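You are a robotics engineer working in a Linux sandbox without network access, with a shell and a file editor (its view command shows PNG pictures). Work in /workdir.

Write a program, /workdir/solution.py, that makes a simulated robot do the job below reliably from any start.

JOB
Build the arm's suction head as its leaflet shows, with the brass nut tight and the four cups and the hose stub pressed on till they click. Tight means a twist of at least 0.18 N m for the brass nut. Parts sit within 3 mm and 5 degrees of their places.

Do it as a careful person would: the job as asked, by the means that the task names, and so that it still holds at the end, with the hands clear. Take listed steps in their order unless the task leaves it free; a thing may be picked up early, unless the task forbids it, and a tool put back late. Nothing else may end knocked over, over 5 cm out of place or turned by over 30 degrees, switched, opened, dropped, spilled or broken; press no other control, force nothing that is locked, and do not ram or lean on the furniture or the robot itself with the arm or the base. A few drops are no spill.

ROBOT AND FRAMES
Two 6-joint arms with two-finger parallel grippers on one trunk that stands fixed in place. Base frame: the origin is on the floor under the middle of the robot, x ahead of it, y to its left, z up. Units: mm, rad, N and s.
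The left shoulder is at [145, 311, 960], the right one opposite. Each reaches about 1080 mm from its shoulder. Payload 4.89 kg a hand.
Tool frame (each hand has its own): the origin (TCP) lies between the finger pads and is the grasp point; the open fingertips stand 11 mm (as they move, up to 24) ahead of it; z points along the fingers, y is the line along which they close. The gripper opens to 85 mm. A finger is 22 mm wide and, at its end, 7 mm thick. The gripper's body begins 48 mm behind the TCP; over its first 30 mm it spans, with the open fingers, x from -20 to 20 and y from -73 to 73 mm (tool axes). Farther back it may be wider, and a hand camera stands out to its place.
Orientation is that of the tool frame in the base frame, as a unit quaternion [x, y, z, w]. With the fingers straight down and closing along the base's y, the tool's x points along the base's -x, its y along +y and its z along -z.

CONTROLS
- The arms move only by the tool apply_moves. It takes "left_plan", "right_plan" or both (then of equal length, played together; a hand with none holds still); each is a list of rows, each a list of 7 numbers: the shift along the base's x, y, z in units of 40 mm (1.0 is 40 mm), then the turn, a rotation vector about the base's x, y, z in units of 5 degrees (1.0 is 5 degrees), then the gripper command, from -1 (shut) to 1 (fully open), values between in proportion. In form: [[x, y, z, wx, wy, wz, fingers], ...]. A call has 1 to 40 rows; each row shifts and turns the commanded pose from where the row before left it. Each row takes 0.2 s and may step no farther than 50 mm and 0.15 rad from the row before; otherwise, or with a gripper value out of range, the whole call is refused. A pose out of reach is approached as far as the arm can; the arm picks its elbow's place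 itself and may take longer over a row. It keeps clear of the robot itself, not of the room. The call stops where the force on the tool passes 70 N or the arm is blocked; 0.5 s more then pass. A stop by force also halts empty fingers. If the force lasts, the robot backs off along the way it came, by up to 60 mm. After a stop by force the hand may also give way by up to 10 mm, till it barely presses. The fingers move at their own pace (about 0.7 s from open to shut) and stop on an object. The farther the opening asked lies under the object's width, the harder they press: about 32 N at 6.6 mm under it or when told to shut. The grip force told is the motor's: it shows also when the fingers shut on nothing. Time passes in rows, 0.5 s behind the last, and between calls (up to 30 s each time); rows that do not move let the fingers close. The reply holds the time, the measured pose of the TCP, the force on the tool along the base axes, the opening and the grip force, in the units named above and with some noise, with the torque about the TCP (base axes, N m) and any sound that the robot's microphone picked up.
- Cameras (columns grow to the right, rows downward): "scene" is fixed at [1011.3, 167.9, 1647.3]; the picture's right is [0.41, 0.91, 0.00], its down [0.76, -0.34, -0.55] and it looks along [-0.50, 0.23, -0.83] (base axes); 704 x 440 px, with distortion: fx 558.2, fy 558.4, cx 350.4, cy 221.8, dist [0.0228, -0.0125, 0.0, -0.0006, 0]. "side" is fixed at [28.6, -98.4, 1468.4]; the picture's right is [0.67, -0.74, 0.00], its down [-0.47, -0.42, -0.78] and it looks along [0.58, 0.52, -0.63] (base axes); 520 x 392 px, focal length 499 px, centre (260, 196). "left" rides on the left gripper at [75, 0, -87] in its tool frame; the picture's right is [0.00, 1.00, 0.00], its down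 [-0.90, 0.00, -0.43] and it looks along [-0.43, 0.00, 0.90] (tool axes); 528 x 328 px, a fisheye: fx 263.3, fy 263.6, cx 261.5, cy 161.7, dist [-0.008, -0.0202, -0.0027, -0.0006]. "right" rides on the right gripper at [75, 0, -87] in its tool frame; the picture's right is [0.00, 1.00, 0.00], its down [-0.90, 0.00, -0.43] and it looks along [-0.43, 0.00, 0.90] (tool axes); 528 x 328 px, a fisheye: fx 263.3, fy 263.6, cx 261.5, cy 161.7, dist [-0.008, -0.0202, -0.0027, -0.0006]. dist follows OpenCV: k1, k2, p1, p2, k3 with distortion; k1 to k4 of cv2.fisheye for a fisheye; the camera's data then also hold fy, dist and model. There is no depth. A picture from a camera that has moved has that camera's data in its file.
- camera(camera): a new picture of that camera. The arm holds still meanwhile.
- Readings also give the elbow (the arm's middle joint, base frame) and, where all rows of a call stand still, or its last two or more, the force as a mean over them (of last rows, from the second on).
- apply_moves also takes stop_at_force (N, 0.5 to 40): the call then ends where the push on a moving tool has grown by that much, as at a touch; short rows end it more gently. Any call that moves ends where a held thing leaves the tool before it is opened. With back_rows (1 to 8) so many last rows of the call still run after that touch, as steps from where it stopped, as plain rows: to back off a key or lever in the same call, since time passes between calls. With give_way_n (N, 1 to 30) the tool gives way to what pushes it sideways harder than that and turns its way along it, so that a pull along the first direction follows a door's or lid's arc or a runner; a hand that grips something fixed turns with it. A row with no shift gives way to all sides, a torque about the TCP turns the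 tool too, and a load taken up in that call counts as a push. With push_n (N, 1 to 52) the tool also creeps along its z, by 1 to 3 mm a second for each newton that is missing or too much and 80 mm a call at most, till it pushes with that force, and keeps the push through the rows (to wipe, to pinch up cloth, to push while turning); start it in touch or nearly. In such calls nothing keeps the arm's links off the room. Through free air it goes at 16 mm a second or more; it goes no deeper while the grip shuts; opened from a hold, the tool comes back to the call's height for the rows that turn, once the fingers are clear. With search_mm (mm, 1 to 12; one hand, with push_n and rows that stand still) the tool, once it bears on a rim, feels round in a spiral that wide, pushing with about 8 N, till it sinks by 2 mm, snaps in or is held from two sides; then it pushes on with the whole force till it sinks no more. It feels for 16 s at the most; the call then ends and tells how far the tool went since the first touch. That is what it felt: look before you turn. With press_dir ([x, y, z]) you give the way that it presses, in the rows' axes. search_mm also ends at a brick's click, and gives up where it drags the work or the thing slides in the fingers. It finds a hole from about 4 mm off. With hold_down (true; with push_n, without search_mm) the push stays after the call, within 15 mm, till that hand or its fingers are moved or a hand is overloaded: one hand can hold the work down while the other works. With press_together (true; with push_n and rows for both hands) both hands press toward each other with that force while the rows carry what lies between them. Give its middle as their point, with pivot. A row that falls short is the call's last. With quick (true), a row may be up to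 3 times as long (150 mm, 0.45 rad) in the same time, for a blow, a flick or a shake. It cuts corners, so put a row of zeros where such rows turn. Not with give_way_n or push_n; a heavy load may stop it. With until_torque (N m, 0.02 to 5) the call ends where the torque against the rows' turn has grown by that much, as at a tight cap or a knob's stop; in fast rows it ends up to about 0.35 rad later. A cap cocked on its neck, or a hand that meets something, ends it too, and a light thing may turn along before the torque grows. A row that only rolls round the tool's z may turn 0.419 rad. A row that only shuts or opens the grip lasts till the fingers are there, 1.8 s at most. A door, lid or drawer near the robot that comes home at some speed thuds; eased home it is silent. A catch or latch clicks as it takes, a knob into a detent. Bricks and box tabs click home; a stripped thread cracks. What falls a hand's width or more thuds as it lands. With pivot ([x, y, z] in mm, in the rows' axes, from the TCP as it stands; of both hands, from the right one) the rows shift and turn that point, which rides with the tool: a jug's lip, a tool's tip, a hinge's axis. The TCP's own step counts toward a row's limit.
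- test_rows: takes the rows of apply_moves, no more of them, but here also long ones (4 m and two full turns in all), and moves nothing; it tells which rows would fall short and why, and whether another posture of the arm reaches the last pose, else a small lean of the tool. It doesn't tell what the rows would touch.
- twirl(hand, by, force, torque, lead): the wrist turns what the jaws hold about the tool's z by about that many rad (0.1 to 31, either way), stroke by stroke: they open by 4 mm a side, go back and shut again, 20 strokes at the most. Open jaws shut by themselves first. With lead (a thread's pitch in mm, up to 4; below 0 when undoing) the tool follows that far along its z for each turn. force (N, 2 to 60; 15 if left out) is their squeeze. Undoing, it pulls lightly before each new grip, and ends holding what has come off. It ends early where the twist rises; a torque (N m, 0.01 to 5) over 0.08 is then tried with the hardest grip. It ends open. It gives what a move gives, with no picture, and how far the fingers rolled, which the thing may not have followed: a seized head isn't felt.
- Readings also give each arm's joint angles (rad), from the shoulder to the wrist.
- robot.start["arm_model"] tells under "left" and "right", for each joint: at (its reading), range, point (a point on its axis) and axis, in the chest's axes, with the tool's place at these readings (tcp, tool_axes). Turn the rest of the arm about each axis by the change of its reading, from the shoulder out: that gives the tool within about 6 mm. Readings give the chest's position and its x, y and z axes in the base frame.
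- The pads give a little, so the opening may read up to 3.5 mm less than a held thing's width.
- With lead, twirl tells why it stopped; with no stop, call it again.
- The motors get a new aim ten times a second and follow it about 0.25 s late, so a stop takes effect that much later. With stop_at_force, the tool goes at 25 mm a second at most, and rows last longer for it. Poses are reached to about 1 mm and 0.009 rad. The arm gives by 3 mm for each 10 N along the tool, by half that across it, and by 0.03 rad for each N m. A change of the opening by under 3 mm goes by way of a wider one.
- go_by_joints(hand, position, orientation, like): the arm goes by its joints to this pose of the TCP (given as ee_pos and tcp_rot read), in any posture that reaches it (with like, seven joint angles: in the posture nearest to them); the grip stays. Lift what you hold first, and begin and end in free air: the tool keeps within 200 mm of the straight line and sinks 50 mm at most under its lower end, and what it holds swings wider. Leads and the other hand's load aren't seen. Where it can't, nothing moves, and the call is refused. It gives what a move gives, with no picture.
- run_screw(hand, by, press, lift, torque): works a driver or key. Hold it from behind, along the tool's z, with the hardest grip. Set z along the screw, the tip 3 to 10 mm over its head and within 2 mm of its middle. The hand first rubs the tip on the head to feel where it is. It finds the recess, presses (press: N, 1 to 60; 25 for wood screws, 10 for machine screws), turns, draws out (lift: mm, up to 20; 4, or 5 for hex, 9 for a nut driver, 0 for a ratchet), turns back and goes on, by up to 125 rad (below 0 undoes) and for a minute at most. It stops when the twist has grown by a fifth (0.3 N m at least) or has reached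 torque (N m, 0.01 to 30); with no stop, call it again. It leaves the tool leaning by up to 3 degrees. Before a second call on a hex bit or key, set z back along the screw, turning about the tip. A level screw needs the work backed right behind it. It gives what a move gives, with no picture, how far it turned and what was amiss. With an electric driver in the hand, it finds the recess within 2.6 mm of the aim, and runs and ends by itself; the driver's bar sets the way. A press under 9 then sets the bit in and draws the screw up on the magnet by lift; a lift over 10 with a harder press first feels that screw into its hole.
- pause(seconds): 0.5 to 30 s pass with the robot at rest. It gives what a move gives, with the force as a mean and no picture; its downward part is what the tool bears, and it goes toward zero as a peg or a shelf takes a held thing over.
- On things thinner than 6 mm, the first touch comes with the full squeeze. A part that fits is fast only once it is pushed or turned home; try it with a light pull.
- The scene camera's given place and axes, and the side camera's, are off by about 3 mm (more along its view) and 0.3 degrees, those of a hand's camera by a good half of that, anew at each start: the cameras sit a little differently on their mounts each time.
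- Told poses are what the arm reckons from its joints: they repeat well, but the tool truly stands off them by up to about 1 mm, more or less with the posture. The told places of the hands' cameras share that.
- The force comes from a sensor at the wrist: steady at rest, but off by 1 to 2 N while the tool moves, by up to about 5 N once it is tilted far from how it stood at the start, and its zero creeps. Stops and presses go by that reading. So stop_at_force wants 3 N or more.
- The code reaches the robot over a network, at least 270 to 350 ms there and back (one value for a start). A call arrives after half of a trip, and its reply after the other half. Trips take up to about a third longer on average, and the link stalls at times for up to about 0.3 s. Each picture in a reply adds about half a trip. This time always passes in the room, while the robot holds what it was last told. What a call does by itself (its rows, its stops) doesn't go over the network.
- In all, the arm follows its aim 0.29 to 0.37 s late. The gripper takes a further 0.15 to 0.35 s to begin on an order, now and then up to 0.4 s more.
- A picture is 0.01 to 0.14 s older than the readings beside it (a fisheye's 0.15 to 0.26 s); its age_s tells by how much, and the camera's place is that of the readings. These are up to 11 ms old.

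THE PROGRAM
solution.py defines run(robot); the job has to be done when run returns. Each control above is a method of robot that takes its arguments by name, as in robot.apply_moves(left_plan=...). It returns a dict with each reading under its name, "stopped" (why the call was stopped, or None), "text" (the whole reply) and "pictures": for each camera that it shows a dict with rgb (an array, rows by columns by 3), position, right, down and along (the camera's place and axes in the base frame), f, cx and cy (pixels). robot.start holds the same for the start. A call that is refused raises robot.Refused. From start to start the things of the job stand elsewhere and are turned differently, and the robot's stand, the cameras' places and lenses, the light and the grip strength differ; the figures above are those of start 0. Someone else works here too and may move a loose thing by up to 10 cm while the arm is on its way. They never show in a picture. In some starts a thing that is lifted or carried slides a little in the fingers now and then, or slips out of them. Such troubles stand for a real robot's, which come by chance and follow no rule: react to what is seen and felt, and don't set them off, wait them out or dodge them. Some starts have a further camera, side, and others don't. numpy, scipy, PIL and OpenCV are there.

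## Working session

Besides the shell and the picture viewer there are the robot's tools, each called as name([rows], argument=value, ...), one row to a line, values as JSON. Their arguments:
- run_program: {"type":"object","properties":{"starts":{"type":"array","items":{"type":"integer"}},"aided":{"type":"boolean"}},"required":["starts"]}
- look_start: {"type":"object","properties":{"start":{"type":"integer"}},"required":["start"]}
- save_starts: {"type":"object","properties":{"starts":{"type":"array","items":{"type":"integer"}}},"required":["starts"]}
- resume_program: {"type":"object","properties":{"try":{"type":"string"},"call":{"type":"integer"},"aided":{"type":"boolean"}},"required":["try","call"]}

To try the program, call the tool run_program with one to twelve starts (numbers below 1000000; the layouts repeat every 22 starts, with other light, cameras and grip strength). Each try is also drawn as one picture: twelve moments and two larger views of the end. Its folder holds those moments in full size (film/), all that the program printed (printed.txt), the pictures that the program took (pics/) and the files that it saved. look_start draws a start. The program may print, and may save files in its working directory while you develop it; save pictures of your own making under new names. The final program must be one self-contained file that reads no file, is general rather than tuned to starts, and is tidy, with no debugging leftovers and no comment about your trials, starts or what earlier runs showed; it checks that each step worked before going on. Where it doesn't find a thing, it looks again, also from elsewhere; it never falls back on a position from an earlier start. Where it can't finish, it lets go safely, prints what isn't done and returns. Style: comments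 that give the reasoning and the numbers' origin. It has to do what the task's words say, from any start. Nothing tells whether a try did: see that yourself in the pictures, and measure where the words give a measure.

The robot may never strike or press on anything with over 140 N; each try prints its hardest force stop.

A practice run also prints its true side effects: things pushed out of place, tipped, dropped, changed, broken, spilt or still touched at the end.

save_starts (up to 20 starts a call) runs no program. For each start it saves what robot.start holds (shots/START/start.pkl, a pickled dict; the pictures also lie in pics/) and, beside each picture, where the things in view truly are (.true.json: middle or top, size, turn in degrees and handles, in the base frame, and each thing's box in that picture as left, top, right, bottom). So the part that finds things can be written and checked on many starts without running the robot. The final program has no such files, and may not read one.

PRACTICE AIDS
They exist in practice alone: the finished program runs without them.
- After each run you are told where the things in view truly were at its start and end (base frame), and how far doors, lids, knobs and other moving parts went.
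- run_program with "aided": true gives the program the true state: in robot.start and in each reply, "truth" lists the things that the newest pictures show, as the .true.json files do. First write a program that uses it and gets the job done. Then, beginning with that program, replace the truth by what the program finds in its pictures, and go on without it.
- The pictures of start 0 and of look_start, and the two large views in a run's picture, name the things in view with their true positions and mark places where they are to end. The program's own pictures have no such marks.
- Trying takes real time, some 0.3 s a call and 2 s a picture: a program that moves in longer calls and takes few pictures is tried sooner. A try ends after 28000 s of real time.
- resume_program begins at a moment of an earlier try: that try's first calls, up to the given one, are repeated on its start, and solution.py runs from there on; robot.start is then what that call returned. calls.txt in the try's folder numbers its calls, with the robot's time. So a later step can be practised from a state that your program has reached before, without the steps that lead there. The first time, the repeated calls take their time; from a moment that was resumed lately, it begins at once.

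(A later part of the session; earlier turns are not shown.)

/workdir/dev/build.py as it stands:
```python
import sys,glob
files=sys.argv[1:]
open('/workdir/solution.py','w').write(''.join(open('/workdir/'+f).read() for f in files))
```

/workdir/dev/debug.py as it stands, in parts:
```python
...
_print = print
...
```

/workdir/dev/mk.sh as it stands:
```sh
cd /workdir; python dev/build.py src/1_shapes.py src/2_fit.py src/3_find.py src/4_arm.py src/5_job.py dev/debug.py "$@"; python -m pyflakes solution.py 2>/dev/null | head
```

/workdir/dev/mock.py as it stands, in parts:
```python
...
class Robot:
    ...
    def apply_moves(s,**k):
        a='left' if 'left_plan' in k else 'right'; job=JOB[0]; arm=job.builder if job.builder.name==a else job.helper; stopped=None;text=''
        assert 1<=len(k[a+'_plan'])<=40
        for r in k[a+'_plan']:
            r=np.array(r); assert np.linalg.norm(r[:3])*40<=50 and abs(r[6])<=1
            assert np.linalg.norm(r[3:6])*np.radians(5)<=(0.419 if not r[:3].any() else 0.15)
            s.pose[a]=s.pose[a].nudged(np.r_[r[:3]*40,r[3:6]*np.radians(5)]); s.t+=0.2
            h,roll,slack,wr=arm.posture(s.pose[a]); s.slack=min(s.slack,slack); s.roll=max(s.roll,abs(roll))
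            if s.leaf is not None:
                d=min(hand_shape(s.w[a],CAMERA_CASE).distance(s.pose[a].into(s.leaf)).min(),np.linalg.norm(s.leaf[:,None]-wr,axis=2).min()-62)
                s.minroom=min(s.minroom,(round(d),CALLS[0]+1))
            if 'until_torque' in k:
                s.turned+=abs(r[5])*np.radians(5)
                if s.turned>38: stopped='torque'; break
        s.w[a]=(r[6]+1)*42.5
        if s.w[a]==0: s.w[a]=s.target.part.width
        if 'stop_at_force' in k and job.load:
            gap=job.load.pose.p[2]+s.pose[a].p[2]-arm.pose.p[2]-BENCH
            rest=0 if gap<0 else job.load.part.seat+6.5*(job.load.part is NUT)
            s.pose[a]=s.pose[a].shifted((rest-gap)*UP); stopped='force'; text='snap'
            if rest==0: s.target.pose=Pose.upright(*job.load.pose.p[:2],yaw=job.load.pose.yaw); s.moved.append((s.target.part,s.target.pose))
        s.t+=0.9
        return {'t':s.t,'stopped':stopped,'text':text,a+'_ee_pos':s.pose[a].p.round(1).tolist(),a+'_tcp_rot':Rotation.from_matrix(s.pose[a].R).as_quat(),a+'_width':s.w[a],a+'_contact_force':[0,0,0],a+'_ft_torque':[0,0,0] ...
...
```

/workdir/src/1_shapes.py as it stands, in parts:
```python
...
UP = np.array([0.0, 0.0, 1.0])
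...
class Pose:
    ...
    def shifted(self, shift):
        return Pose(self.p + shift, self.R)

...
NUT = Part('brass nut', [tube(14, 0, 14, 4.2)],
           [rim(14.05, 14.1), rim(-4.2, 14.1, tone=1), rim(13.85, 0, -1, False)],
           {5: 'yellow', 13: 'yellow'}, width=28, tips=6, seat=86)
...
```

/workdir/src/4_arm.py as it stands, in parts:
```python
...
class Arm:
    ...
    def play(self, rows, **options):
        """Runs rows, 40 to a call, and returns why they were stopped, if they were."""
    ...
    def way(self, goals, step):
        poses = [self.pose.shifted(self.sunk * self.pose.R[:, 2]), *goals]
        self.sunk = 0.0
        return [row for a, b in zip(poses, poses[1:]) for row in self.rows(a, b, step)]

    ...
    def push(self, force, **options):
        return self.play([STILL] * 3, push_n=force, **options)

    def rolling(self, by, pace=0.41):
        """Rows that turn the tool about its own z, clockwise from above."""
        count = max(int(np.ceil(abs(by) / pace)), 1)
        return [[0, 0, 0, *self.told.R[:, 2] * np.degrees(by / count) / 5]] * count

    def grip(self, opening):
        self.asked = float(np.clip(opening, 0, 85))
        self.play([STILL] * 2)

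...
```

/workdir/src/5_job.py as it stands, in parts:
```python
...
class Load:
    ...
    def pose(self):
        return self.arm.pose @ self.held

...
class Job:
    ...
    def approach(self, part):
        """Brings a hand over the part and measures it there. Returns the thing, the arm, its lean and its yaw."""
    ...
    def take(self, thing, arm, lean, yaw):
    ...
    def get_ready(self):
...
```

run_program(starts=[1,2,3,4,5,6,8,9,11,13,15,18], aided=true)

```text
start 1: the program ran to its end; ended at 764 s after 430 calls; force stops 0; side effects: none; picture: runs/025_start1/film.png
truly, at the start (base frame, mm): head body middle [933.0, -125.0, 787.0], turned 46.0 degrees; impeller middle [472.0, -15.0, 754.0], turned -138.0 degrees; pleated filter middle [636.0, -233.0, 752.0], turned 82.0 degrees; seal ring middle [720.0, -184.0, 744.0], turned 146.0 degrees; filter cover middle [705.0, 21.0, 754.0], turned -109.0 degrees; nozzle cross middle [665.0, 166.0, 750.0], turned -157.0 degrees; light ring middle [757.0, -273.0, 745.0], turned 120.0 degrees; brass nut middle [819.0, -184.0, 747.0], turned 118.0 degrees; suction cup middle [569.0, 6.0, 754.0], turned -53.0 degrees; suction cup middle [808.0, -355.0, 754.0], turned 162.0 degrees; suction cup middle [759.0, -73.0, 754.0], turned -10.0 degrees; suction cup middle [539.0, -153.0, 754.0], turned -12.0 degrees; hose stub middle [860.0, -2.0, 764.0], turned -67.0 degrees; suction head leaflet middle [959.0, 160.0, 873.0], turned -45.0 degrees
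truly, at the end (base frame, mm): head body middle [644.0, -79.0, 787.0], turned -57.0 degrees; impeller middle [637.0, -67.0, 764.0], turned 135.0 degrees; pleated filter middle [636.0, -67.0, 790.0], turned -57.0 degrees; seal ring middle [636.0, -68.0, 774.0], turned 22.0 degrees; filter cover middle [636.0, -67.0, 792.0], turned 146.0 degrees; nozzle cross middle [636.0, -68.0, 816.0], turned 31.0 degrees; light ring middle [636.0, -68.0, 819.0], turned -15.0 degrees; brass nut middle [636.0, -67.0, 833.0], turned 5.0 degrees; suction cup middle [569.0, 6.0, 754.0], turned -53.0 degrees; suction cup middle [808.0, -355.0, 754.0], turned 162.0 degrees; suction cup middle [759.0, -73.0, 754.0], turned -10.0 degrees; suction cup middle [539.0, -153.0, 754.0], turned -12.0 degrees; hose stub middle [668.0, -116.0, 774.0], turned 138.0 degrees
Trying again: the impeller is not down on its seat.
Trying again: the impeller is not down on its seat.
Trying again: the seal ring is not down on its seat.
Trying again: the brass nut does not get tight.
Trying again: the brass nut does not get tight.
Trying again: the brass nut does not get tight.
Trying again: the brass nut does not get tight.
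Trying again: the brass nut does not get tight.
Giving up: the brass nut does not get tight. Not done: brass nut, suction cup, suction cup, suction cup, suction cup.

start 2: the program ran to its end; ended at 664 s after 354 calls; force stops 0; side effects: none; picture: runs/025_start2/film.png
truly, at the start (base frame, mm): head body middle [793.0, -41.0, 787.0], turned 53.0 degrees; impeller middle [700.0, 63.0, 754.0], turned 48.0 degrees; pleated filter middle [929.0, -77.0, 752.0], turned 8.0 degrees; seal ring middle [441.0, -69.0, 744.0], turned 123.0 degrees; filter cover middle [709.0, 169.0, 754.0], turned 131.0 degrees; nozzle cross middle [555.0, 149.0, 750.0], turned 51.0 degrees; light ring middle [625.0, -209.0, 745.0], turned 89.0 degrees; brass nut middle [673.0, -65.0, 747.0], turned 111.0 degrees; suction cup middle [741.0, -197.0, 754.0], turned -27.0 degrees; suction cup middle [621.0, -26.0, 754.0], turned -152.0 degrees; suction cup middle [618.0, 213.0, 754.0], turned -165.0 degrees; suction cup middle [874.0, -210.0, 754.0], turned 74.0 degrees; hose stub middle [765.0, 141.0, 764.0], turned 128.0 degrees; suction head leaflet middle [928.0, 196.0, 873.0], turned -46.0 degrees; yellow heat sink middle [856.0, -293.0, 748.0], turned -45.0 degrees; blue driver module middle [897.0, -334.0, 751.0], turned -45.0 degrees
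truly, at the end (base frame, mm): head body middle [808.0, -51.0, 787.0], turned -22.0 degrees; impeller middle [795.0, -46.0, 764.0], turned -11.0 degrees; pleated filter middle [796.0, -46.0, 790.0], turned -119.0 degrees; seal ring middle [796.0, -46.0, 774.0], turned 80.0 degrees; filter cover middle [795.0, -46.0, 792.0], turned 46.0 degrees; nozzle cross middle [796.0, -46.0, 816.0], turned -23.0 degrees; light ring middle [796.0, -47.0, 819.0], turned -61.0 degrees; brass nut middle [795.0, -46.0, 833.0], turned 48.0 degrees; suction cup middle [756.0, -29.0, 828.0], turned -118.0 degrees; suction cup middle [813.0, -7.0, 828.0], turned -33.0 degrees; suction cup middle [835.0, -63.0, 828.0], turned 106.0 degrees; suction cup middle [779.0, -86.0, 828.0], turned 163.0 degrees; hose stub middle [849.0, -68.0, 774.0], turned -156.0 degrees
Trying again: the brass nut does not get tight.
Trying again: the brass nut does not get tight.
The suction head is built.

start 3: the program ran to its end; ended at 181 s after 77 calls; force stops 0; side effects: none; picture: runs/025_start3/film.png
truly, at the start (base frame, mm): head body middle [791.0, -62.0, 787.0], turned 22.0 degrees; impeller middle [734.0, 48.0, 754.0], turned 83.0 degrees; pleated filter middle [800.0, 147.0, 752.0], turned 30.0 degrees; seal ring middle [568.0, 85.0, 744.0], turned -131.0 degrees; filter cover middle [520.0, -15.0, 754.0], turned 86.0 degrees; nozzle cross middle [676.0, 222.0, 750.0], turned -158.0 degrees; light ring middle [994.0, -4.0, 745.0], turned -126.0 degrees; brass nut middle [770.0, -222.0, 747.0], turned -127.0 degrees; suction cup middle [663.0, 20.0, 754.0], turned 147.0 degrees; suction cup middle [626.0, 130.0, 754.0], turned -70.0 degrees; suction cup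 middle [647.0, -188.0, 754.0], turned 29.0 degrees; suction cup middle [943.0, -87.0, 754.0], turned 150.0 degrees; hose stub middle [884.0, -134.0, 764.0], turned -24.0 degrees; yellow heat sink middle [891.0, -258.0, 748.0], turned -45.0 degrees; blue driver module middle [932.0, -299.0, 751.0], turned -45.0 degrees; red heat sink middle [942.0, -207.0, 748.0], turned -45.0 degrees
truly, at the end (base frame, mm): head body middle [791.0, -62.0, 787.0], turned 22.0 degrees; impeller middle [734.0, 48.0, 754.0], turned 83.0 degrees; pleated filter middle [800.0, 147.0, 752.0], turned 30.0 degrees; seal ring middle [568.0, 85.0, 744.0], turned -131.0 degrees; filter cover middle [520.0, -15.0, 754.0], turned 86.0 degrees; nozzle cross middle [676.0, 222.0, 750.0], turned -158.0 degrees; light ring middle [994.0, -4.0, 745.0], turned -126.0 degrees; brass nut middle [770.0, -222.0, 747.0], turned -127.0 degrees; suction cup middle [663.0, 20.0, 754.0], turned 147.0 degrees; suction cup middle [626.0, 130.0, 754.0], turned -70.0 degrees; suction cup middle [647.0, -188.0, 754.0], turned 29.0 degrees; suction cup middle [943.0, -87.0, 754.0], turned 150.0 degrees; hose stub middle [910.0, -66.0, 752.0], turned -50.0 degrees
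Trying again: the right arm was stopped (stopped in row 12 (right hand): the held thing left the tool; the commanded pose is now the measured one).
Trying again: the hose stub is out of reach.
Trying again: the hose stub is out of reach.
Trying again: the hose stub is out of reach.
Trying again: the hose stub is out of reach.
Giving up: the hose stub is out of reach. Not done: hose stub, impeller, seal ring, pleated filter, filter cover, nozzle cross, light ring, brass nut, suction cup, suction cup, suction cup, suction cup.

start 4: the program ran to its end; ended at 631 s after 312 calls; force stops 0; side effects: none; picture: runs/025_start4/film.png
truly, at the start (base frame, mm): head body middle [705.0, -122.0, 787.0], turned -28.0 degrees; impeller middle [537.0, -139.0, 754.0], turned 116.0 degrees; pleated filter middle [869.0, -191.0, 752.0], turned 25.0 degrees; seal ring middle [478.0, -23.0, 744.0], turned -50.0 degrees; filter cover middle [681.0, 34.0, 754.0], turned -14.0 degrees; nozzle cross middle [541.0, 116.0, 750.0], turned -46.0 degrees; light ring middle [798.0, 17.0, 745.0], turned 63.0 degrees; brass nut middle [708.0, -320.0, 747.0], turned -100.0 degrees; suction cup middle [765.0, -268.0, 754.0], turned 109.0 degrees; suction cup middle [957.0, -132.0, 754.0], turned -139.0 degrees; suction cup middle [586.0, -24.0, 754.0], turned -129.0 degrees; suction cup middle [640.0, 147.0, 754.0], turned 136.0 degrees; hose stub middle [668.0, -271.0, 764.0], turned 1.0 degrees; suction head leaflet middle [889.0, 160.0, 873.0], turned -45.0 degrees
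truly, at the end (base frame, mm): head body middle [713.0, -112.0, 787.0], turned -48.0 degrees; impeller middle [704.0, -102.0, 764.0], turned 106.0 degrees; pleated filter middle [704.0, -102.0, 790.0], turned 6.0 degrees; seal ring middle [704.0, -103.0, 774.0], turned -64.0 degrees; filter cover middle [704.0, -102.0, 792.0], turned -33.0 degrees; nozzle cross middle [705.0, -102.0, 816.0], turned -48.0 degrees; light ring middle [705.0, -102.0, 819.0], turned 40.0 degrees; brass nut middle [704.0, -102.0, 833.0], turned -102.0 degrees; suction cup middle [734.0, -134.0, 828.0], turned 16.0 degrees; suction cup middle [736.0, -73.0, 828.0], turned 23.0 degrees; suction cup middle [673.0, -131.0, 828.0], turned -35.0 degrees; suction cup middle [644.0, 75.0, 750.0], turned 141.0 degrees; hose stub middle [743.0, -145.0, 774.0], turned 13.0 degrees
Trying again: the nozzle cross is no longer where it was seen.
Trying again: the suction cup sticks 8 mm above its seat.
Trying another spot: the suction cup did not come down on bare bench.
Trying again: the suction cup is out of reach.
Trying again: the suction cup is out of reach.
Trying again: the suction cup is out of reach.
Trying again: the suction cup is out of reach.
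Trying again: the suction cup is out of reach.
Giving up: the suction cup is out of reach. Not done: suction cup.

start 5: the program ran to its end; ended at 326 s after 161 calls; force stops 0; side effects: none; picture: runs/025_start5/film.png
truly, at the start (base frame, mm): head body middle [848.0, 12.0, 787.0], turned -86.0 degrees; impeller middle [775.0, 168.0, 754.0], turned -73.0 degrees; pleated filter middle [900.0, 121.0, 752.0], turned -128.0 degrees; seal ring middle [528.0, 167.0, 744.0], turned 26.0 degrees; filter cover middle [713.0, -56.0, 754.0], turned 96.0 degrees; nozzle cross middle [671.0, 295.0, 750.0], turned 40.0 degrees; light ring middle [611.0, -27.0, 745.0], turned 83.0 degrees; brass nut middle [892.0, -97.0, 747.0], turned -59.0 degrees; suction cup middle [793.0, -97.0, 754.0], turned -94.0 degrees; suction cup middle [629.0, 59.0, 754.0], turned -153.0 degrees; suction cup middle [624.0, 166.0, 754.0], turned -32.0 degrees; suction cup middle [808.0, 232.0, 754.0], turned 13.0 degrees; hose stub middle [967.0, -17.0, 764.0], turned 135.0 degrees; suction head leaflet middle [959.0, 302.0, 873.0], turned -45.0 degrees; yellow heat sink middle [891.0, -187.0, 748.0], turned -45.0 degrees
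truly, at the end (base frame, mm): head body middle [757.0, 13.0, 787.0], turned -101.0 degrees; impeller middle [759.0, 26.0, 764.0], turned -156.0 degrees; pleated filter middle [900.0, 121.0, 752.0], turned -128.0 degrees; seal ring middle [528.0, 167.0, 744.0], turned 26.0 degrees; filter cover middle [705.0, -58.0, 754.0], turned 99.0 degrees; nozzle cross middle [671.0, 295.0, 750.0], turned 40.0 degrees; light ring middle [611.0, -27.0, 745.0], turned 83.0 degrees; brass nut middle [892.0, -97.0, 747.0], turned -59.0 degrees; suction cup middle [793.0, -97.0, 754.0], turned -94.0 degrees; suction cup middle [629.0, 59.0, 754.0], turned -153.0 degrees; suction cup middle [624.0, 166.0, 754.0], turned -32.0 degrees; suction cup middle [808.0, 232.0, 754.0], turned 13.0 degrees; hose stub middle [748.0, -31.0, 774.0], turned -108.0 degrees
Trying again: the impeller is not down on its seat.
Trying again: the impeller is not down on its seat.
Trying again: the impeller sticks 4 mm above its seat.
Trying again: the impeller is not down on its seat.
Trying again: the impeller is not down on its seat.
Giving up: the impeller is not down on its seat. Not done: impeller, seal ring, pleated filter, filter cover, nozzle cross, light ring, brass nut, suction cup, suction cup, suction cup, suction cup.

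start 6: the program ran to its end; ended at 272 s after 137 calls; force stops 0; side effects: none; picture: runs/025_start6/film.png
truly, at the start (base frame, mm): head body middle [825.0, -64.0, 787.0], turned -45.0 degrees; impeller middle [876.0, -253.0, 754.0], turned -18.0 degrees; pleated filter middle [971.0, -39.0, 752.0], turned 178.0 degrees; seal ring middle [527.0, -101.0, 744.0], turned 130.0 degrees; filter cover middle [708.0, -24.0, 754.0], turned 111.0 degrees; nozzle cross middle [763.0, 133.0, 750.0], turned -42.0 degrees; light ring middle [786.0, -178.0, 745.0], turned -135.0 degrees; brass nut middle [607.0, -154.0, 747.0], turned -88.0 degrees; suction cup middle [949.0, -110.0, 754.0], turned 141.0 degrees; suction cup middle [628.0, 14.0, 754.0], turned -95.0 degrees; suction cup middle [889.0, 35.0, 754.0], turned 132.0 degrees; suction cup middle [852.0, 79.0, 754.0], turned -6.0 degrees; hose stub middle [907.0, -179.0, 764.0], turned 159.0 degrees; yellow heat sink middle [926.0, -293.0, 748.0], turned -45.0 degrees
truly, at the end (base frame, mm): head body middle [789.0, -63.0, 787.0], turned -54.0 degrees; impeller middle [681.0, -193.0, 754.0], turned 27.0 degrees; pleated filter middle [971.0, -39.0, 752.0], turned 178.0 degrees; seal ring middle [527.0, -101.0, 744.0], turned 130.0 degrees; filter cover middle [708.0, -24.0, 754.0], turned 111.0 degrees; nozzle cross middle [763.0, 133.0, 750.0], turned -42.0 degrees; light ring middle [786.0, -178.0, 745.0], turned -135.0 degrees; brass nut middle [607.0, -154.0, 747.0], turned -88.0 degrees; suction cup middle [949.0, -110.0, 754.0], turned 141.0 degrees; suction cup middle [628.0, 14.0, 754.0], turned -95.0 degrees; suction cup middle [889.0, 35.0, 754.0], turned 132.0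 degrees; suction cup middle [852.0, 79.0, 754.0], turned -6.0 degrees; hose stub middle [815.0, -99.0, 774.0], turned 157.0 degrees
Trying again: the impeller is not down on its seat.
Trying again: the impeller sticks 4 mm above its seat.
Trying again: the impeller is not down on its seat.
Trying again: the impeller sticks 4 mm above its seat.
Trying again: the impeller is no longer where it was seen.
Giving up: the impeller is not in the fingers. Not done: impeller, seal ring, pleated filter, filter cover, nozzle cross, light ring, brass nut, suction cup, suction cup, suction cup, suction cup.

start 8: the program ran to its end; ended at 1301 s after 560 calls; force stops 0; side effects: none; picture: runs/025_start8/film.png
truly, at the start (base frame, mm): head body middle [631.0, -285.0, 787.0], turned -87.0 degrees; impeller middle [731.0, -418.0, 754.0], turned -52.0 degrees; pleated filter middle [657.0, -39.0, 752.0], turned -87.0 degrees; seal ring middle [450.0, -63.0, 744.0], turned -145.0 degrees; filter cover middle [550.0, -5.0, 754.0], turned 117.0 degrees; nozzle cross middle [637.0, 85.0, 750.0], turned -43.0 degrees; light ring middle [854.0, -110.0, 745.0], turned 148.0 degrees; brass nut middle [786.0, -134.0, 747.0], turned 36.0 degrees; suction cup middle [721.0, -85.0, 754.0], turned -112.0 degrees; suction cup middle [593.0, -119.0, 754.0], turned -139.0 degrees; suction cup middle [644.0, -125.0, 754.0], turned 119.0 degrees; suction cup middle [469.0, -250.0, 754.0], turned 93.0 degrees; hose stub middle [955.0, -198.0, 764.0], turned 109.0 degrees; suction head leaflet middle [840.0, 136.0, 873.0], turned -48.0 degrees
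truly, at the end (base frame, mm): head body middle [630.0, -289.0, 787.0], turned -91.0 degrees; impeller middle [630.0, -276.0, 764.0], turned 111.0 degrees; pleated filter middle [670.0, -173.0, 760.0], turned 66.0 degrees; seal ring middle [631.0, -275.0, 776.0], turned -142.0 degrees; filter cover middle [550.0, -5.0, 754.0], turned 117.0 degrees; nozzle cross middle [637.0, 85.0, 750.0], turned -43.0 degrees; light ring middle [854.0, -110.0, 745.0], turned 148.0 degrees; brass nut middle [786.0, -134.0, 747.0], turned 36.0 degrees; suction cup middle [721.0, -85.0, 754.0], turned -111.0 degrees; suction cup middle [593.0, -119.0, 754.0], turned -139.0 degrees; suction cup middle [644.0, -125.0, 754.0], turned 119.0 degrees; suction cup middle [469.0, -250.0, 754.0], turned 93.0 degrees; hose stub middle [630.0, -334.0, 774.0], turned 139.0 degrees
Trying again: the impeller is not down on its seat.
Trying again: the impeller sticks 5 mm above its seat.
Trying again: the impeller is not down on its seat.
Trying again: the impeller sticks 4 mm above its seat.
Trying again: the right arm was stopped (stopped in row 10 (right hand): the held thing left the tool; the commanded pose is now the measured one).
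Trying again: the pleated filter could not be found.
Trying again: the pleated filter could not be found.
Trying again: the pleated filter could not be found.
Trying again: the pleated filter could not be found.
Giving up: the pleated filter could not be found. Not done: pleated filter, filter cover, nozzle cross, light ring, brass nut, suction cup, suction cup, suction cup, suction cup.

start 9: the program ran to its end; ended at 523 s after 287 calls; force stops 0; side effects: none; picture: runs/025_start9/film.png
truly, at the start (base frame, mm): head body middle [791.0, -78.0, 787.0], turned 153.0 degrees; impeller middle [763.0, -223.0, 754.0], turned 97.0 degrees; pleated filter middle [606.0, -72.0, 752.0], turned 138.0 degrees; seal ring middle [470.0, 50.0, 744.0], turned 136.0 degrees; filter cover middle [723.0, 56.0, 754.0], turned -102.0 degrees; nozzle cross middle [618.0, 235.0, 750.0], turned -178.0 degrees; light ring middle [699.0, -280.0, 745.0], turned -25.0 degrees; brass nut middle [828.0, 57.0, 747.0], turned 127.0 degrees; suction cup middle [647.0, -175.0, 754.0], turned -138.0 degrees; suction cup middle [565.0, -27.0, 754.0], turned -165.0 degrees; suction cup middle [508.0, -87.0, 754.0], turned -178.0 degrees; suction cup middle [618.0, 44.0, 754.0], turned -44.0 degrees; hose stub middle [951.0, -53.0, 764.0], turned 112.0 degrees; suction head leaflet middle [924.0, 195.0, 873.0], turned -45.0 degrees
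truly, at the end (base frame, mm): head body middle [795.0, -74.0, 787.0], turned 149.0 degrees; impeller middle [807.0, -81.0, 764.0], turned 104.0 degrees; pleated filter middle [806.0, -81.0, 790.0], turned 138.0 degrees; seal ring middle [807.0, -81.0, 774.0], turned 111.0 degrees; filter cover middle [806.0, -81.0, 792.0], turned -103.0 degrees; nozzle cross middle [806.0, -81.0, 816.0], turned -120.0 degrees; light ring middle [806.0, -82.0, 819.0], turned -29.0 degrees; brass nut middle [806.0, -81.0, 833.0], turned 174.0 degrees; suction cup middle [827.0, -44.0, 828.0], turned -47.0 degrees; suction cup middle [769.0, -60.0, 828.0], turned 113.0 degrees; suction cup middle [843.0, -102.0, 828.0], turned -155.0 degrees; suction cup middle [785.0, -118.0, 828.0], turned 39.0 degrees; hose stub middle [756.0, -51.0, 774.0], turned 172.0 degrees
The suction head is built.

start 11: the program ran to its end; ended at 718 s after 386 calls; force stops 0; side effects: none; picture: runs/025_start11/film.png
truly, at the start (base frame, mm): head body middle [713.0, -310.0, 787.0], turned -112.0 degrees; impeller middle [818.0, -187.0, 754.0], turned -149.0 degrees; pleated filter middle [931.0, -44.0, 752.0], turned 141.0 degrees; seal ring middle [459.0, 51.0, 744.0], turned -23.0 degrees; filter cover middle [771.0, -23.0, 754.0], turned 1.0 degrees; nozzle cross middle [635.0, 129.0, 750.0], turned -45.0 degrees; light ring middle [765.0, 138.0, 745.0], turned 136.0 degrees; brass nut middle [617.0, -195.0, 747.0], turned -59.0 degrees; suction cup middle [557.0, 45.0, 754.0], turned 98.0 degrees; suction cup middle [869.0, -130.0, 754.0], turned 42.0 degrees; suction cup middle [687.0, 14.0, 754.0], turned -87.0 degrees; suction cup middle [929.0, -118.0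, 754.0], turned -134.0 degrees; hose stub middle [838.0, 77.0, 764.0], turned 60.0 degrees; yellow heat sink middle [856.0, -293.0, 748.0], turned -45.0 degrees; blue driver module middle [897.0, -334.0, 751.0], turned -45.0 degrees; red heat sink middle [906.0, -242.0, 748.0], turned -45.0 degrees
truly, at the end (base frame, mm): head body middle [708.0, -317.0, 787.0], turned -120.0 degrees; impeller middle [714.0, -305.0, 764.0], turned -112.0 degrees; pleated filter middle [715.0, -305.0, 790.0], turned -144.0 degrees; seal ring middle [715.0, -305.0, 774.0], turned -26.0 degrees; filter cover middle [714.0, -305.0, 792.0], turned 1.0 degrees; nozzle cross middle [715.0, -305.0, 816.0], turned -30.0 degrees; light ring middle [715.0, -305.0, 819.0], turned 142.0 degrees; brass nut middle [715.0, -305.0, 833.0], turned -43.0 degrees; suction cup middle [678.0, -283.0, 828.0], turned -97.0 degrees; suction cup middle [752.0, -326.0, 828.0], turned -48.0 degrees; suction cup middle [693.0, -342.0, 828.0], turned 24.0 degrees; suction cup middle [736.0, -268.0, 828.0], turned -157.0 degrees; hose stub middle [685.0, -355.0, 774.0], turned 37.0 degrees
Trying again: the suction cup sticks 8 mm above its seat.
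Trying again: the suction cup is not in the fingers.
The suction head is built.

start 13: the program ran to its end; ended at 327 s after 162 calls; force stops 0; side effects: none; picture: runs/025_start13/film.png
truly, at the start (base frame, mm): head body middle [751.0, -62.0, 787.0], turned -30.0 degrees; impeller middle [683.0, 35.0, 754.0], turned -61.0 degrees; pleated filter middle [632.0, -117.0, 752.0], turned 38.0 degrees; seal ring middle [573.0, 178.0, 744.0], turned 125.0 degrees; filter cover middle [793.0, 155.0, 754.0], turned -73.0 degrees; nozzle cross middle [683.0, 243.0, 750.0], turned -71.0 degrees; light ring middle [881.0, 40.0, 745.0], turned 70.0 degrees; brass nut middle [787.0, -177.0, 747.0], turned 143.0 degrees; suction cup middle [846.0, -23.0, 754.0], turned -82.0 degrees; suction cup middle [666.0, -201.0, 754.0], turned 58.0 degrees; suction cup middle [946.0, 69.0, 754.0], turned 162.0 degrees; suction cup middle [938.0, -105.0, 754.0], turned -21.0 degrees; hose stub middle [747.0, -263.0, 764.0], turned 67.0 degrees; suction head leaflet middle [971.0, 236.0, 873.0], turned -45.0 degrees
truly, at the end (base frame, mm): head body middle [602.0, 61.0, 787.0], turned -57.0 degrees; impeller middle [594.0, 72.0, 764.0], turned -59.0 degrees; pleated filter middle [632.0, -117.0, 752.0], turned 38.0 degrees; seal ring middle [573.0, 178.0, 744.0], turned 125.0 degrees; filter cover middle [793.0, 155.0, 754.0], turned -73.0 degrees; nozzle cross middle [683.0, 243.0, 750.0], turned -71.0 degrees; light ring middle [881.0, 40.0, 745.0], turned 70.0 degrees; brass nut middle [787.0, -177.0, 747.0], turned 143.0 degrees; suction cup middle [846.0, -23.0, 754.0], turned -82.0 degrees; suction cup middle [666.0, -201.0, 754.0],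 turned 58.0 degrees; suction cup middle [946.0, 69.0, 754.0], turned 162.0 degrees; suction cup middle [938.0, -105.0, 754.0], turned -21.0 degrees; hose stub middle [626.0, 24.0, 774.0], turned 175.0 degrees
Trying again: the impeller is not down on its seat.
Trying again: the impeller is not down on its seat.
Trying again: the impeller is not down on its seat.
Trying again: the impeller is not down on its seat.
Trying again: the impeller is not down on its seat.
Giving up: the impeller is not down on its seat. Not done: impeller, seal ring, pleated filter, filter cover, nozzle cross, light ring, brass nut, suction cup, suction cup, suction cup, suction cup.

start 15: the program ran to its end; ended at 764 s after 395 calls; force stops 0; side effects: none; picture: runs/025_start15/film.png
truly, at the start (base frame, mm): head body middle [865.0, -38.0, 787.0], turned -44.0 degrees; impeller middle [1019.0, -63.0, 754.0], turned -152.0 degrees; pleated filter middle [854.0, -248.0, 752.0], turned 164.0 degrees; seal ring middle [584.0, 122.0, 744.0], turned -23.0 degrees; filter cover middle [637.0, -3.0, 754.0], turned 3.0 degrees; nozzle cross middle [783.0, 172.0, 750.0], turned 172.0 degrees; light ring middle [992.0, 41.0, 745.0], turned -46.0 degrees; brass nut middle [763.0, 12.0, 747.0], turned 162.0 degrees; suction cup middle [861.0, 73.0, 754.0], turned -12.0 degrees; suction cup middle [722.0, -107.0, 754.0], turned 13.0 degrees; suction cup middle [622.0, 231.0, 754.0], turned -1.0 degrees; suction cup middle [812.0, 48.0, 754.0], turned -61.0 degrees; hose stub middle [847.0, -137.0, 764.0], turned 76.0 degrees; yellow heat sink middle [962.0, -258.0, 748.0], turned -45.0 degrees
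truly, at the end (base frame, mm): head body middle [693.0, 59.0, 787.0], turned -90.0 degrees; impeller middle [693.0, 73.0, 764.0], turned -72.0 degrees; pleated filter middle [693.0, 73.0, 790.0], turned 165.0 degrees; seal ring middle [693.0, 73.0, 774.0], turned -50.0 degrees; filter cover middle [692.0, 73.0, 792.0], turned -50.0 degrees; nozzle cross middle [693.0, 73.0, 816.0], turned -179.0 degrees; light ring middle [692.0, 73.0, 819.0], turned 61.0 degrees; brass nut middle [693.0, 73.0, 833.0], turned 178.0 degrees; suction cup middle [650.0, 72.0, 828.0], turned 72.0 degrees; suction cup middle [692.0, 116.0, 828.0], turned -68.0 degrees; suction cup middle [693.0, 30.0, 828.0], turned 15.0 degrees; suction cup middle [736.0, 73.0, 828.0], turned 90.0 degrees; hose stub middle [693.0, 15.0, 774.0], turned 157.0 degrees
Trying again: the impeller is not down on its seat.
Trying again: the impeller sticks 6 mm above its seat.
Trying again: the impeller is no longer where it was seen.
Trying again: the impeller is not down on its seat.
The suction head is built.

start 18: the program ran to its end; ended at 382 s after 238 calls; force stops 0; side effects: none; picture: runs/025_start18/film.png
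truly, at the start (base frame, mm): head body middle [735.0, -51.0, 787.0], turned -56.0 degrees; impeller middle [596.0, -75.0, 754.0], turned 104.0 degrees; pleated filter middle [877.0, -45.0, 752.0], turned 20.0 degrees; seal ring middle [528.0, 114.0, 744.0], turned 148.0 degrees; filter cover middle [782.0, 142.0, 754.0], turned 148.0 degrees; nozzle cross middle [715.0, 307.0, 750.0], turned -45.0 degrees; light ring middle [881.0, 72.0, 745.0], turned -29.0 degrees; brass nut middle [919.0, -124.0, 747.0], turned -65.0 degrees; suction cup middle [878.0, 179.0, 754.0], turned 70.0 degrees; suction cup middle [754.0, -197.0, 754.0], turned 59.0 degrees; suction cup middle [707.0, 194.0, 754.0], turned 96.0 degrees; suction cup middle [829.0, -98.0, 754.0], turned -68.0 degrees; hose stub middle [954.0, 52.0, 764.0], turned -56.0 degrees
truly, at the end (base frame, mm): head body middle [734.0, -50.0, 787.0], turned -55.0 degrees; impeller middle [726.0, -39.0, 764.0], turned 101.0 degrees; pleated filter middle [726.0, -39.0, 790.0], turned -43.0 degrees; seal ring middle [726.0, -38.0, 774.0], turned -112.0 degrees; filter cover middle [726.0, -39.0, 792.0], turned 100.0 degrees; nozzle cross middle [726.0, -39.0, 816.0], turned -53.0 degrees; light ring middle [725.0, -39.0, 819.0], turned -23.0 degrees; brass nut middle [963.0, -149.0, 747.0], turned -179.0 degrees; suction cup middle [878.0, 179.0, 754.0], turned 70.0 degrees; suction cup middle [754.0, -197.0, 754.0], turned 59.0 degrees; suction cup middle [707.0, 194.0, 754.0], turned 96.0 degrees; suction cup middle [829.0, -98.0, 754.0], turned -68.0 degrees; hose stub middle [759.0, -86.0, 774.0], turned 31.0 degrees; yellow heat sink middle [926.0, -222.0, 748.0], turned -45.0 degrees; red heat sink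 middle [977.0, -171.0, 748.0], turned -45.0 degrees; blue driver module middle [967.0, -263.0, 751.0], turned -45.0 degrees
Trying again: the pleated filter is not in the fingers.
Trying again: the right arm was stopped (stopped in row 9 (right hand): the held thing left the tool; the commanded pose is now the measured one).
Trying again: the brass nut is not in the fingers.
Trying again: the brass nut is not in the fingers.
Trying again: the brass nut is not in the fingers.
Trying again: the brass nut is not in the fingers.
Giving up: the brass nut is not in the fingers. Not done: brass nut, suction cup, suction cup, suction cup, suction cup.
```

```bash
cd /workdir; for s in 3 8 18; do echo "-- $s"; grep -B5 -A0 'held thing left the tool$' runs/025_start$s/log.txt | cut -c1-150; done; echo; grep -A22 'PRINT.*held thing' runs/025_start18/log.txt | cut -c1-150; grep -h -c SLID runs/025_*/log.txt | xargs
```

```text
-- 3
#21 t=45 r n=4 {'stop_at_force': 5} p=[884.5, -135.4, 791.3] y=112 F=[-0.3, 0.0, 0.1] T=0.03 w=36.8 
#22 t=47 r n=2  p=[884.6, -135.4, 791.6] y=112 F=[-0.4, -0.1, -0.2] T=0.02 w=18.5 
#23 shot 10 right 
    gripped [ 884.96 -135.29  740.  ] yaw 0.0 tilt 0.0 share 0.83/75
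    room 15.0
#24 t=51 r n=15  p=[847.1, -71.6, 902.6] y=165 F=[0.3, 0.2, -0.2] T=0.0 w=0.0 heard: thud stopped in row 12 (right hand): the held thing left the tool
-- 8
#178 t=352 r n=4 {'stop_at_force': 5} p=[657.6, -38.4, 770.4] y=180 F=[-0.2, -0.1, 0.2] T=0.01 w=56.5 
#179 t=355 r n=2  p=[657.5, -38.5, 770.4] y=180 F=[0.0, -0.6, 0.4] T=0.0 w=39.6 
#180 shot 58 right 
    gripped [657.24 -38.41 740.  ] yaw 0.0 tilt 0.0 share 0.80/112
    room 9.05
#181 t=358 r n=11  p=[637.0, -222.2, 882.4] y=179 F=[-0.1, 2.6, 0.2] T=-0.02 w=0.0 stopped in row 10 (right hand): the held thing left the tool
-- 18
#179 t=301 r n=3 {'stop_at_force': 5} p=[920.0, -121.5, 771.7] y=90 F=[-0.1, -0.3, 0.9] T=0.02 w=43.6 
#180 t=303 r n=2  p=[920.0, -121.6, 771.6] y=90 F=[0.1, -0.5, 1.4] T=-0.01 w=28.8 
#181 shot 61 right 
    gripped [ 921.01 -122.79  740.  ] yaw -0.0 tilt 0.0 share 0.81/84
    set down [672. 128. 740.] room 15.0
#182 t=306 r n=13  p=[794.8, 2.7, 880.9] y=109 F=[-0.1, -1.3, -1.7] T=-0.03 w=0.0 heard: thud stopped in row 9 (right hand): the held thing left the t

    PRINT Trying again: the right arm was stopped (stopped in row 9 (right hand): the held thing left the tool; the commanded pose is now the measured
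#183 t=308 r n=2  p=[794.7, 4.2, 883.7] y=109 F=[-0.7, -0.2, 0.7] T=-0.04 w=36.0 
#184 t=309 r n=3  p=[794.7, 4.2, 883.7] y=109 F=[-0.1, -0.1, 0.4] T=-0.01 w=36.0 
#185 t=311 r n=3  p=[794.7, 4.2, 883.7] y=109 F=[-0.5, 0.0, 0.4] T=-0.03 w=36.0 
    plan brass nut right 15.0 room 15.0 distance 911.33
#186 t=313 r n=6  p=[920.7, -122.2, 876.8] y=90 F=[-0.2, 0.2, -0.2] T=-0.02 w=44.0 
#187 shot 62 right 
    seen brass nut 0.54 [ 964.52 -147.92  740.  ] yaw -0.0 tilt 0.0 share 0.67/64
    plan brass nut right 25.0 room 8.85 distance 943.08
#188 t=315 r n=31  p=[921.7, -124.9, 877.1] y=109 F=[0.2, -0.4, 1.2] T=0.0 w=44.0 
#189 shot 63 right 
    seen brass nut 0.81 [ 964.35 -147.78  740.  ] yaw 0.0 tilt 0.0 share 0.78/89
#190 t=317 r n=28  p=[921.0, -125.3, 875.4] y=111 F=[-0.1, 1.2, 0.1] T=0.03 w=44.0 
#191 shot 64 right 
    close [ 964.16 -147.61  740.  ] yaw 0.0 tilt 0.0 share 0.78/89
#192 t=320 r n=15 {'stop_at_force': 5} p=[929.1, -131.4, 847.5] y=111 F=[-0.3, 0.4, 0.5] T=-0.01 w=44.0 
#193 t=322 r n=2  p=[929.1, -131.4, 847.7] y=111 F=[-0.9, -0.1, -0.2] T=-0.05 w=0.0 
#194 shot 65 right 
    gripped [ 963.94 -147.92  740.  ] yaw 0.0 tilt 0.0 share 0.78/32
    PRINT Trying again: the brass nut is not in the fingers.
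#195 t=324 r n=2  p=[929.1, -131.4, 847.7] y=111 F=[-0.4, 0.3, 0.1] T=-0.02 w=36.0 
#196 t=326 r n=4  p=[915.2, -136.1, 876.4] y=111 F=[-0.1, 0.0, 0.2] T=0.0 w=36.0 
#197 t=328 r n=3  p=[915.2, -136.4, 877.7] y=111 F=[0.3, -0.5, 0.8] T=0.02 w=36.0 
0 0 2 3 1 0 0 3 2 1 0 1
```

```bash
cd /workdir; for s in 1 2; do echo "-- $s"; grep -A14 -m1 -E "n=.*0.08.*torque grew" runs/025_start$s/log.txt | cut -c1-135 | sed 's/push_n//; s/until_torque//'; done; echo; grep -h -E "'until_torque': 0.26" runs/025_*/log.txt | cut -c1-150| sed 's/push_n//; s/until_torque//' | awk 'NR>20' | head -30
```

```text
-- 1
#241 t=437 r n=15 {'': 8, '': 0.08} p=[618.5, -81.0, 853.4] y=40 F=[0.7, 0.2, 0.7] T=-0.05 w=28.1 stopped in row 15 (
    left -1.99
#242 t=439 r n=2  p=[618.5, -81.0, 853.4] y=41 F=[0.2, 0.1, 0.9] T=0.02 w=37.6 
#243 t=440 r n=3  p=[618.3, -81.1, 856.1] y=85 F=[0.5, 0.2, 0.5] T=0.0 w=37.6 
#244 t=442 r n=2  p=[618.3, -81.0, 856.1] y=85 F=[0.6, -0.1, 0.7] T=0.01 w=28.8 
#245 t=444 r n=3 {'': 16} p=[618.4, -80.6, 853.5] y=85 F=[-2.3, -0.5, 12.0] T=0.01 w=28.8 
#246 t=446 r n=13 {'': 16, '': 0.26} p=[619.0, -79.9, 848.2] y=71 F=[0.3, -0.4, 2.1] T=-0.1 w=28.1 stopped in row 8 (
#247 t=448 r n=2  p=[619.0, -79.9, 848.2] y=71 F=[-0.1, -0.3, 0.9] T=0.02 w=37.2 
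#248 t=449 r n=2  p=[619.3, -79.9, 856.1] y=85 F=[0.6, 0.1, 0.2] T=0.0 w=37.2 
#249 t=451 r n=2  p=[619.1, -79.9, 856.1] y=85 F=[-0.1, -0.1, 0.9] T=0.02 w=28.8 
#250 t=452 r n=3 {'': 16} p=[619.1, -79.7, 854.3] y=85 F=[-2.1, -0.9, 12.3] T=-0.01 w=28.8 
#251 t=455 r n=13 {'': 16, '': 0.26} p=[619.3, -79.7, 848.1] y=70 F=[0.6, -0.4, 2.0] T=-0.1 w=28.1 stopped in row 9 (
#252 t=457 r n=2  p=[619.3, -79.6, 848.1] y=70 F=[0.5, -0.1, 0.8] T=0.0 w=37.2 
#253 t=458 r n=2  p=[619.5, -79.7, 856.1] y=85 F=[0.7, 0.5, 0.7] T=-0.02 w=37.2 
#254 t=460 r n=2  p=[619.4, -79.7, 856.2] y=85 F=[0.5, 0.1, 0.4] T=0.01 w=28.8 
-- 2
#195 t=381 r n=15 {'': 8, '': 0.08} p=[786.9, -52.3, 852.6] y=35 F=[0.7, 0.6, -0.6] T=-0.05 w=28.0 stopped in row 15 
    left -0.36
#196 t=382 r n=2  p=[786.9, -52.2, 852.6] y=35 F=[-0.2, 0.5, -0.7] T=0.0 w=37.6 
#197 t=384 r n=4  p=[786.5, -52.2, 855.6] y=83 F=[0.1, 0.4, -0.3] T=0.0 w=37.6 
#198 t=386 r n=2  p=[786.6, -52.1, 855.9] y=82 F=[0.6, -0.5, 0.6] T=0.0 w=28.8 
#199 t=388 r n=3 {'': 16} p=[786.6, -51.8, 852.9] y=83 F=[-2.9, -1.6, 11.8] T=0.04 w=28.8 
#200 t=392 r n=13 {'': 16, '': 0.26} p=[788.6, -50.6, 849.4] y=63 F=[-0.1, -0.2, 0.9] T=-0.12 w=28.0 stopped in row 1
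#201 t=394 r n=2  p=[788.6, -50.5, 849.4] y=64 F=[0.4, 0.3, -0.6] T=0.0 w=37.2 
#202 t=395 r n=2  p=[788.4, -50.4, 855.3] y=83 F=[0.1, 0.0, -0.1] T=0.0 w=37.2 
#203 t=397 r n=2  p=[788.4, -50.4, 855.2] y=83 F=[0.2, 0.2, 0.4] T=-0.01 w=28.8 
#204 t=399 r n=3 {'': 16} p=[788.7, -50.4, 852.6] y=83 F=[-2.8, -0.6, 11.8] T=0.05 w=28.8 
#205 t=401 r n=13 {'': 16, '': 0.26} p=[789.3, -50.0, 849.1] y=71 F=[0.3, 0.4, 0.7] T=-0.11 w=28.8 stopped in row 6 (
#206 t=403 r n=2  p=[789.3, -50.0, 849.1] y=72 F=[0.3, 0.6, -0.5] T=0.01 w=36.8 
#207 t=404 r n=2  p=[789.4, -49.8, 855.6] y=83 F=[0.4, 0.2, 0.4] T=-0.01 w=36.8 
#208 t=406 r n=2  p=[789.2, -49.8, 855.6] y=83 F=[-0.3, 0.0, 0.2] T=-0.01 w=28.4 

#411 t=731 r n=13 {'': 16, '': 0.26} p=[633.5, -69.4, 848.2] y=81 F=[0.1, 0.7, 1.6] T=-0.06 w=28.3 stopped in row 8 (right hand): th
#416 t=739 r n=13 {'': 16, '': 0.26} p=[634.5, -68.7, 848.2] y=78 F=[1.2, 0.7, 2.2] T=0.0 w=28.3 stopped in row 4 (right hand): the 
#421 t=747 r n=13 {'': 20, '': 0.26} p=[635.5, -67.9, 848.4] y=79 F=[-0.5, 0.4, 3.2] T=-0.11 w=28.1 stopped in row 5 (right hand): t
#426 t=755 r n=13 {'': 20, '': 0.26} p=[636.5, -67.3, 848.4] y=79 F=[0.4, 0.2, 2.8] T=-0.12 w=28.1 stopped in row 4 (right hand): th
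#228 t=429 r n=13 {'': 16, '': 0.26} p=[718.0, -295.7, 848.8] y=37 F=[-0.7, 0.6, 16.1] T=0.24 w=28.1 
#233 t=441 r n=13 {'': 16, '': 0.26} p=[718.1, -295.9, 848.5] y=36 F=[-2.0, -2.0, 16.9] T=0.28 w=28.1 
#238 t=450 r n=13 {'': 20, '': 0.26} p=[717.9, -295.6, 851.7] y=61 F=[-0.8, -0.2, 0.6] T=-0.01 w=28.4 stopped in row 3 (right hand):
#243 t=458 r n=13 {'': 20, '': 0.26} p=[718.2, -295.0, 851.8] y=61 F=[0.0, 0.0, 1.0] T=-0.03 w=28.4 stopped in row 4 (right hand): t
#312 t=625 l n=13 {'': 16, '': 0.26} p=[692.2, 72.6, 854.8] y=43 F=[1.0, 0.2, 0.8] T=-0.1 w=27.9 stopped in row 4 (left hand): the t
#317 t=634 l n=13 {'': 16, '': 0.26} p=[693.3, 72.8, 854.0] y=41 F=[1.9, -0.1, 0.1] T=-0.08 w=27.9 stopped in row 4 (left hand): the
#200 t=392 r n=13 {'': 16, '': 0.26} p=[788.6, -50.6, 849.4] y=63 F=[-0.1, -0.2, 0.9] T=-0.12 w=28.0 stopped in row 10 (right hand):
#205 t=401 r n=13 {'': 16, '': 0.26} p=[789.3, -50.0, 849.1] y=71 F=[0.3, 0.4, 0.7] T=-0.11 w=28.8 stopped in row 6 (right hand): th
#210 t=409 r n=13 {'': 20, '': 0.26} p=[790.1, -49.3, 849.2] y=79 F=[1.0, 0.1, 0.2] T=-0.07 w=28.4 stopped in row 4 (right hand): th
#215 t=420 r n=13 {'': 20, '': 0.26} p=[790.6, -49.2, 849.4] y=64 F=[-0.5, -0.3, 2.1] T=-0.1 w=28.4 stopped in row 10 (right hand): 
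#233 t=456 r n=13 {'': 16, '': 0.26} p=[791.4, -50.6, 849.2] y=66 F=[0.3, 0.1, 0.9] T=-0.09 w=28.4 stopped in row 9 (right hand): th
#238 t=465 r n=13 {'': 16, '': 0.26} p=[792.4, -50.3, 849.5] y=74 F=[1.3, 0.3, 0.5] T=-0.05 w=28.0 stopped in row 6 (right hand): th
#243 t=474 r n=13 {'': 20, '': 0.26} p=[792.8, -50.5, 849.2] y=75 F=[0.6, 0.4, 1.3] T=-0.1 w=28.0 stopped in row 5 (right hand): the
#248 t=483 r n=13 {'': 20, '': 0.26} p=[793.1, -49.8, 849.2] y=74 F=[-1.1, -0.2, 3.3] T=-0.11 w=28.0 stopped in row 5 (right hand): 
#266 t=516 r n=13 {'': 16, '': 0.26} p=[794.0, -48.9, 849.1] y=99 F=[0.0, -0.4, 3.3] T=-0.14 w=28.0 stopped in row 10 (right hand): 
#271 t=525 r n=13 {'': 16, '': 0.26} p=[795.0, -49.0, 851.5] y=96 F=[0.3, -0.5, 1.2] T=-0.1 w=28.0 stopped in row 3 (right hand): th
#276 t=534 r n=13 {'': 20, '': 0.26} p=[795.7, -48.3, 851.3] y=91 F=[-0.4, 0.0, 0.4] T=-0.08 w=28.0 stopped in row 3 (right hand): t
#181 t=360 r n=13 {'': 16, '': 0.26} p=[694.2, -113.9, 855.1] y=64 F=[-0.2, 0.5, 0.9] T=-0.09 w=28.4 stopped in row 8 (right hand): 
#186 t=370 r n=13 {'': 16, '': 0.26} p=[694.2, -113.2, 852.4] y=66 F=[-0.8, 1.0, 2.9] T=-0.1 w=27.9 stopped in row 8 (right hand): t
#204 t=385 r n=13 {'': 16, '': 0.26} p=[804.6, -82.9, 852.2] y=69 F=[-0.4, -0.6, 1.3] T=-0.07 w=27.9 stopped in row 6 (right hand): 
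#209 t=394 r n=13 {'': 16, '': 0.26} p=[805.3, -82.1, 852.6] y=67 F=[-0.6, -0.7, 1.4] T=-0.06 w=27.9 stopped in row 7 (right hand): 
```

```bash
cd /workdir; cat > dev/grip.py <<'E'

def build(self):
    self.get_ready()
    thing, arm, lean, yaw = self.approach(NUT)
    if lean:
        _print('leaning'); return
    out = []
    def ff(): return arm.reply[arm.name + '_finger_force']
    self.take(thing, arm, lean, yaw)
    z0 = arm.pose.p[2]
    def trial(tag):
        z = arm.pose.p[2]; row = f'{tag} w{arm.opening} ff{ff()}:'
        for f in (10, 14, 18, 24):
            arm.push(f); row += f' {arm.force[2]:.0f}N {z - arm.pose.p[2]:.1f}'
            if z - arm.pose.p[2] > 3: break
        out.append(row + f' w{arm.opening} ff{ff()}')
    def regrip(dz, roll=0):
        arm.grip(37); arm.play(arm.way([arm.pose.shifted((z0 + dz - arm.pose.p[2]) * UP)], 45) + arm.rolling(roll)); arm.grip(0)
    trial('first')
    regrip(0); trial('regrip')
    regrip(0, 0.2); self.robot.robot.pause(seconds=2); trial('pause')
    regrip(-2.5); trial('deep')
    regrip(3); trial('high')
    regrip(0)
    arm.grip(37); arm.grip(20); trial('asked20')
    arm.grip(37); self.load = None
    _print('\n'.join(out))
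Job.build = build
E
sh dev/mk.sh dev/grip.py; grep -A8 -m1 'plan brass nut right 25' runs/025_start18/log.txt | head -3; tail -3 runs/025_start18/calls.txt | cut -c1-300;  for s in 4 11; do echo "-- $s"; grep -B13 'PRINT.*sticks 8' runs/025_start$s/log.txt | cut -c1-170 | grep -v shot; done
```

```text
    plan brass nut right 25.0 room 8.85 distance 943.08
#188 t=315 r n=31  p=[921.7, -124.9, 877.1] y=109 F=[0.2, -0.4, 1.2] T=0.0 w=44.0 
#189 shot 63 right 
236 379.3 s apply_moves
237 380.8 s apply_moves
238 382.2 s apply_moves
-- 4
    SLID [727.75 -77.56 838.72] yaw 85.2 tilt 2.6 share 0.35/54 [ 2.84  2.05 -2.52] [ 0.27 -0.36 -0.51]
    head [ 695.54 -111.65  740.  ] yaw -132.5 tilt 0.0 share 0.75/338
    shift [-0.37 -0.32 -0.  ] turn 0.0 tilt 0.33
#238 t=457 r n=1  p=[726.3, -80.4, 866.2] y=-132 F=[-2.5, -1.9, 32.4] T=0.03 w=19.6 
#239 t=459 r n=4 {'stop_at_force': 6.0} p=[724.8, -81.2, 856.5] y=-132 F=[-0.7, 0.0, 0.0] T=-0.01 w=19.6 stopped in row 3 (right hand): the force on the tool changed by a
    gap 9.94
#240 t=460 r n=2 {'stop_at_force': 6.0} p=[724.6, -80.8, 855.5] y=-132 F=[-0.2, -0.3, 0.7] T=-0.02 w=19.6 stopped in row 2 (right hand): the force on the tool changed by 
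    gap 8.94
#241 t=478 r n=3 {'push_n': 10, 'search_mm': 3} p=[726.5, -81.8, 854.3] y=-133 F=[-1.4, 3.5, 7.2] T=0.04 w=19.6 the right tool went since the first touch: [2.0, -1.2, -1.
#242 t=480 r n=2 {'stop_at_force': 6.0} p=[726.7, -82.4, 854.1] y=-132 F=[-0.8, 2.2, 1.3] T=0.01 w=19.6 stopped in row 2 (right hand): the force on the tool changed by as
    gap 7.54
#243 t=481 r n=2 {'stop_at_force': 6.0} p=[726.8, -83.9, 854.1] y=-132 F=[0.3, 2.7, 1.5] T=0.01 w=19.6 stopped in row 2 (right hand): the force on the tool changed by as 
    gap 7.54
    PRINT Trying again: the suction cup sticks 8 mm above its seat.
-- 11
    held [ 703.55 -334.9   832.72] yaw 114.6 tilt 0.1 share 0.64/56 [0.15 0.16 0.  ]
    head [ 718.44 -294.46  740.  ] yaw -109.3 tilt 0.0 share 0.70/73
    shift [ 0.6  -0.12 -0.  ] turn 0.0 tilt 0.13
#259 t=484 r n=1  p=[704.7, -335.4, 859.5] y=-111 F=[-0.5, -0.8, 1.5] T=-0.01 w=20.0 
#260 t=485 r n=3 {'stop_at_force': 6.0} p=[704.9, -335.6, 856.4] y=-111 F=[-0.2, -0.2, 2.6] T=0.02 w=20.0 stopped in row 3 (right hand): the force on the tool changed by 
    gap 8.62
#261 t=486 r n=2 {'stop_at_force': 6.0} p=[704.8, -335.5, 856.3] y=-111 F=[-0.3, 0.3, 2.2] T=-0.01 w=20.0 stopped in row 2 (right hand): the force on the tool changed by 
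    gap 8.52
#262 t=504 r n=3 {'push_n': 10, 'search_mm': 3} p=[702.9, -338.0, 856.0] y=-112 F=[2.1, -2.0, 6.8] T=0.02 w=20.0 the right tool went since the first touch: [-2.0, -2.6, -
#263 t=505 r n=2 {'stop_at_force': 6.0} p=[702.7, -337.8, 856.1] y=-112 F=[0.6, -0.2, 2.7] T=-0.01 w=20.0 stopped in row 2 (right hand): the force on the tool changed by 
    gap 8.32
#264 t=507 r n=2 {'stop_at_force': 6.0} p=[702.5, -337.8, 856.2] y=-111 F=[-0.2, -0.4, 1.7] T=-0.01 w=20.0 stopped in row 2 (right hand): the force on the tool changed by
    gap 8.42
    PRINT Trying again: the suction cup sticks 8 mm above its seat.
```

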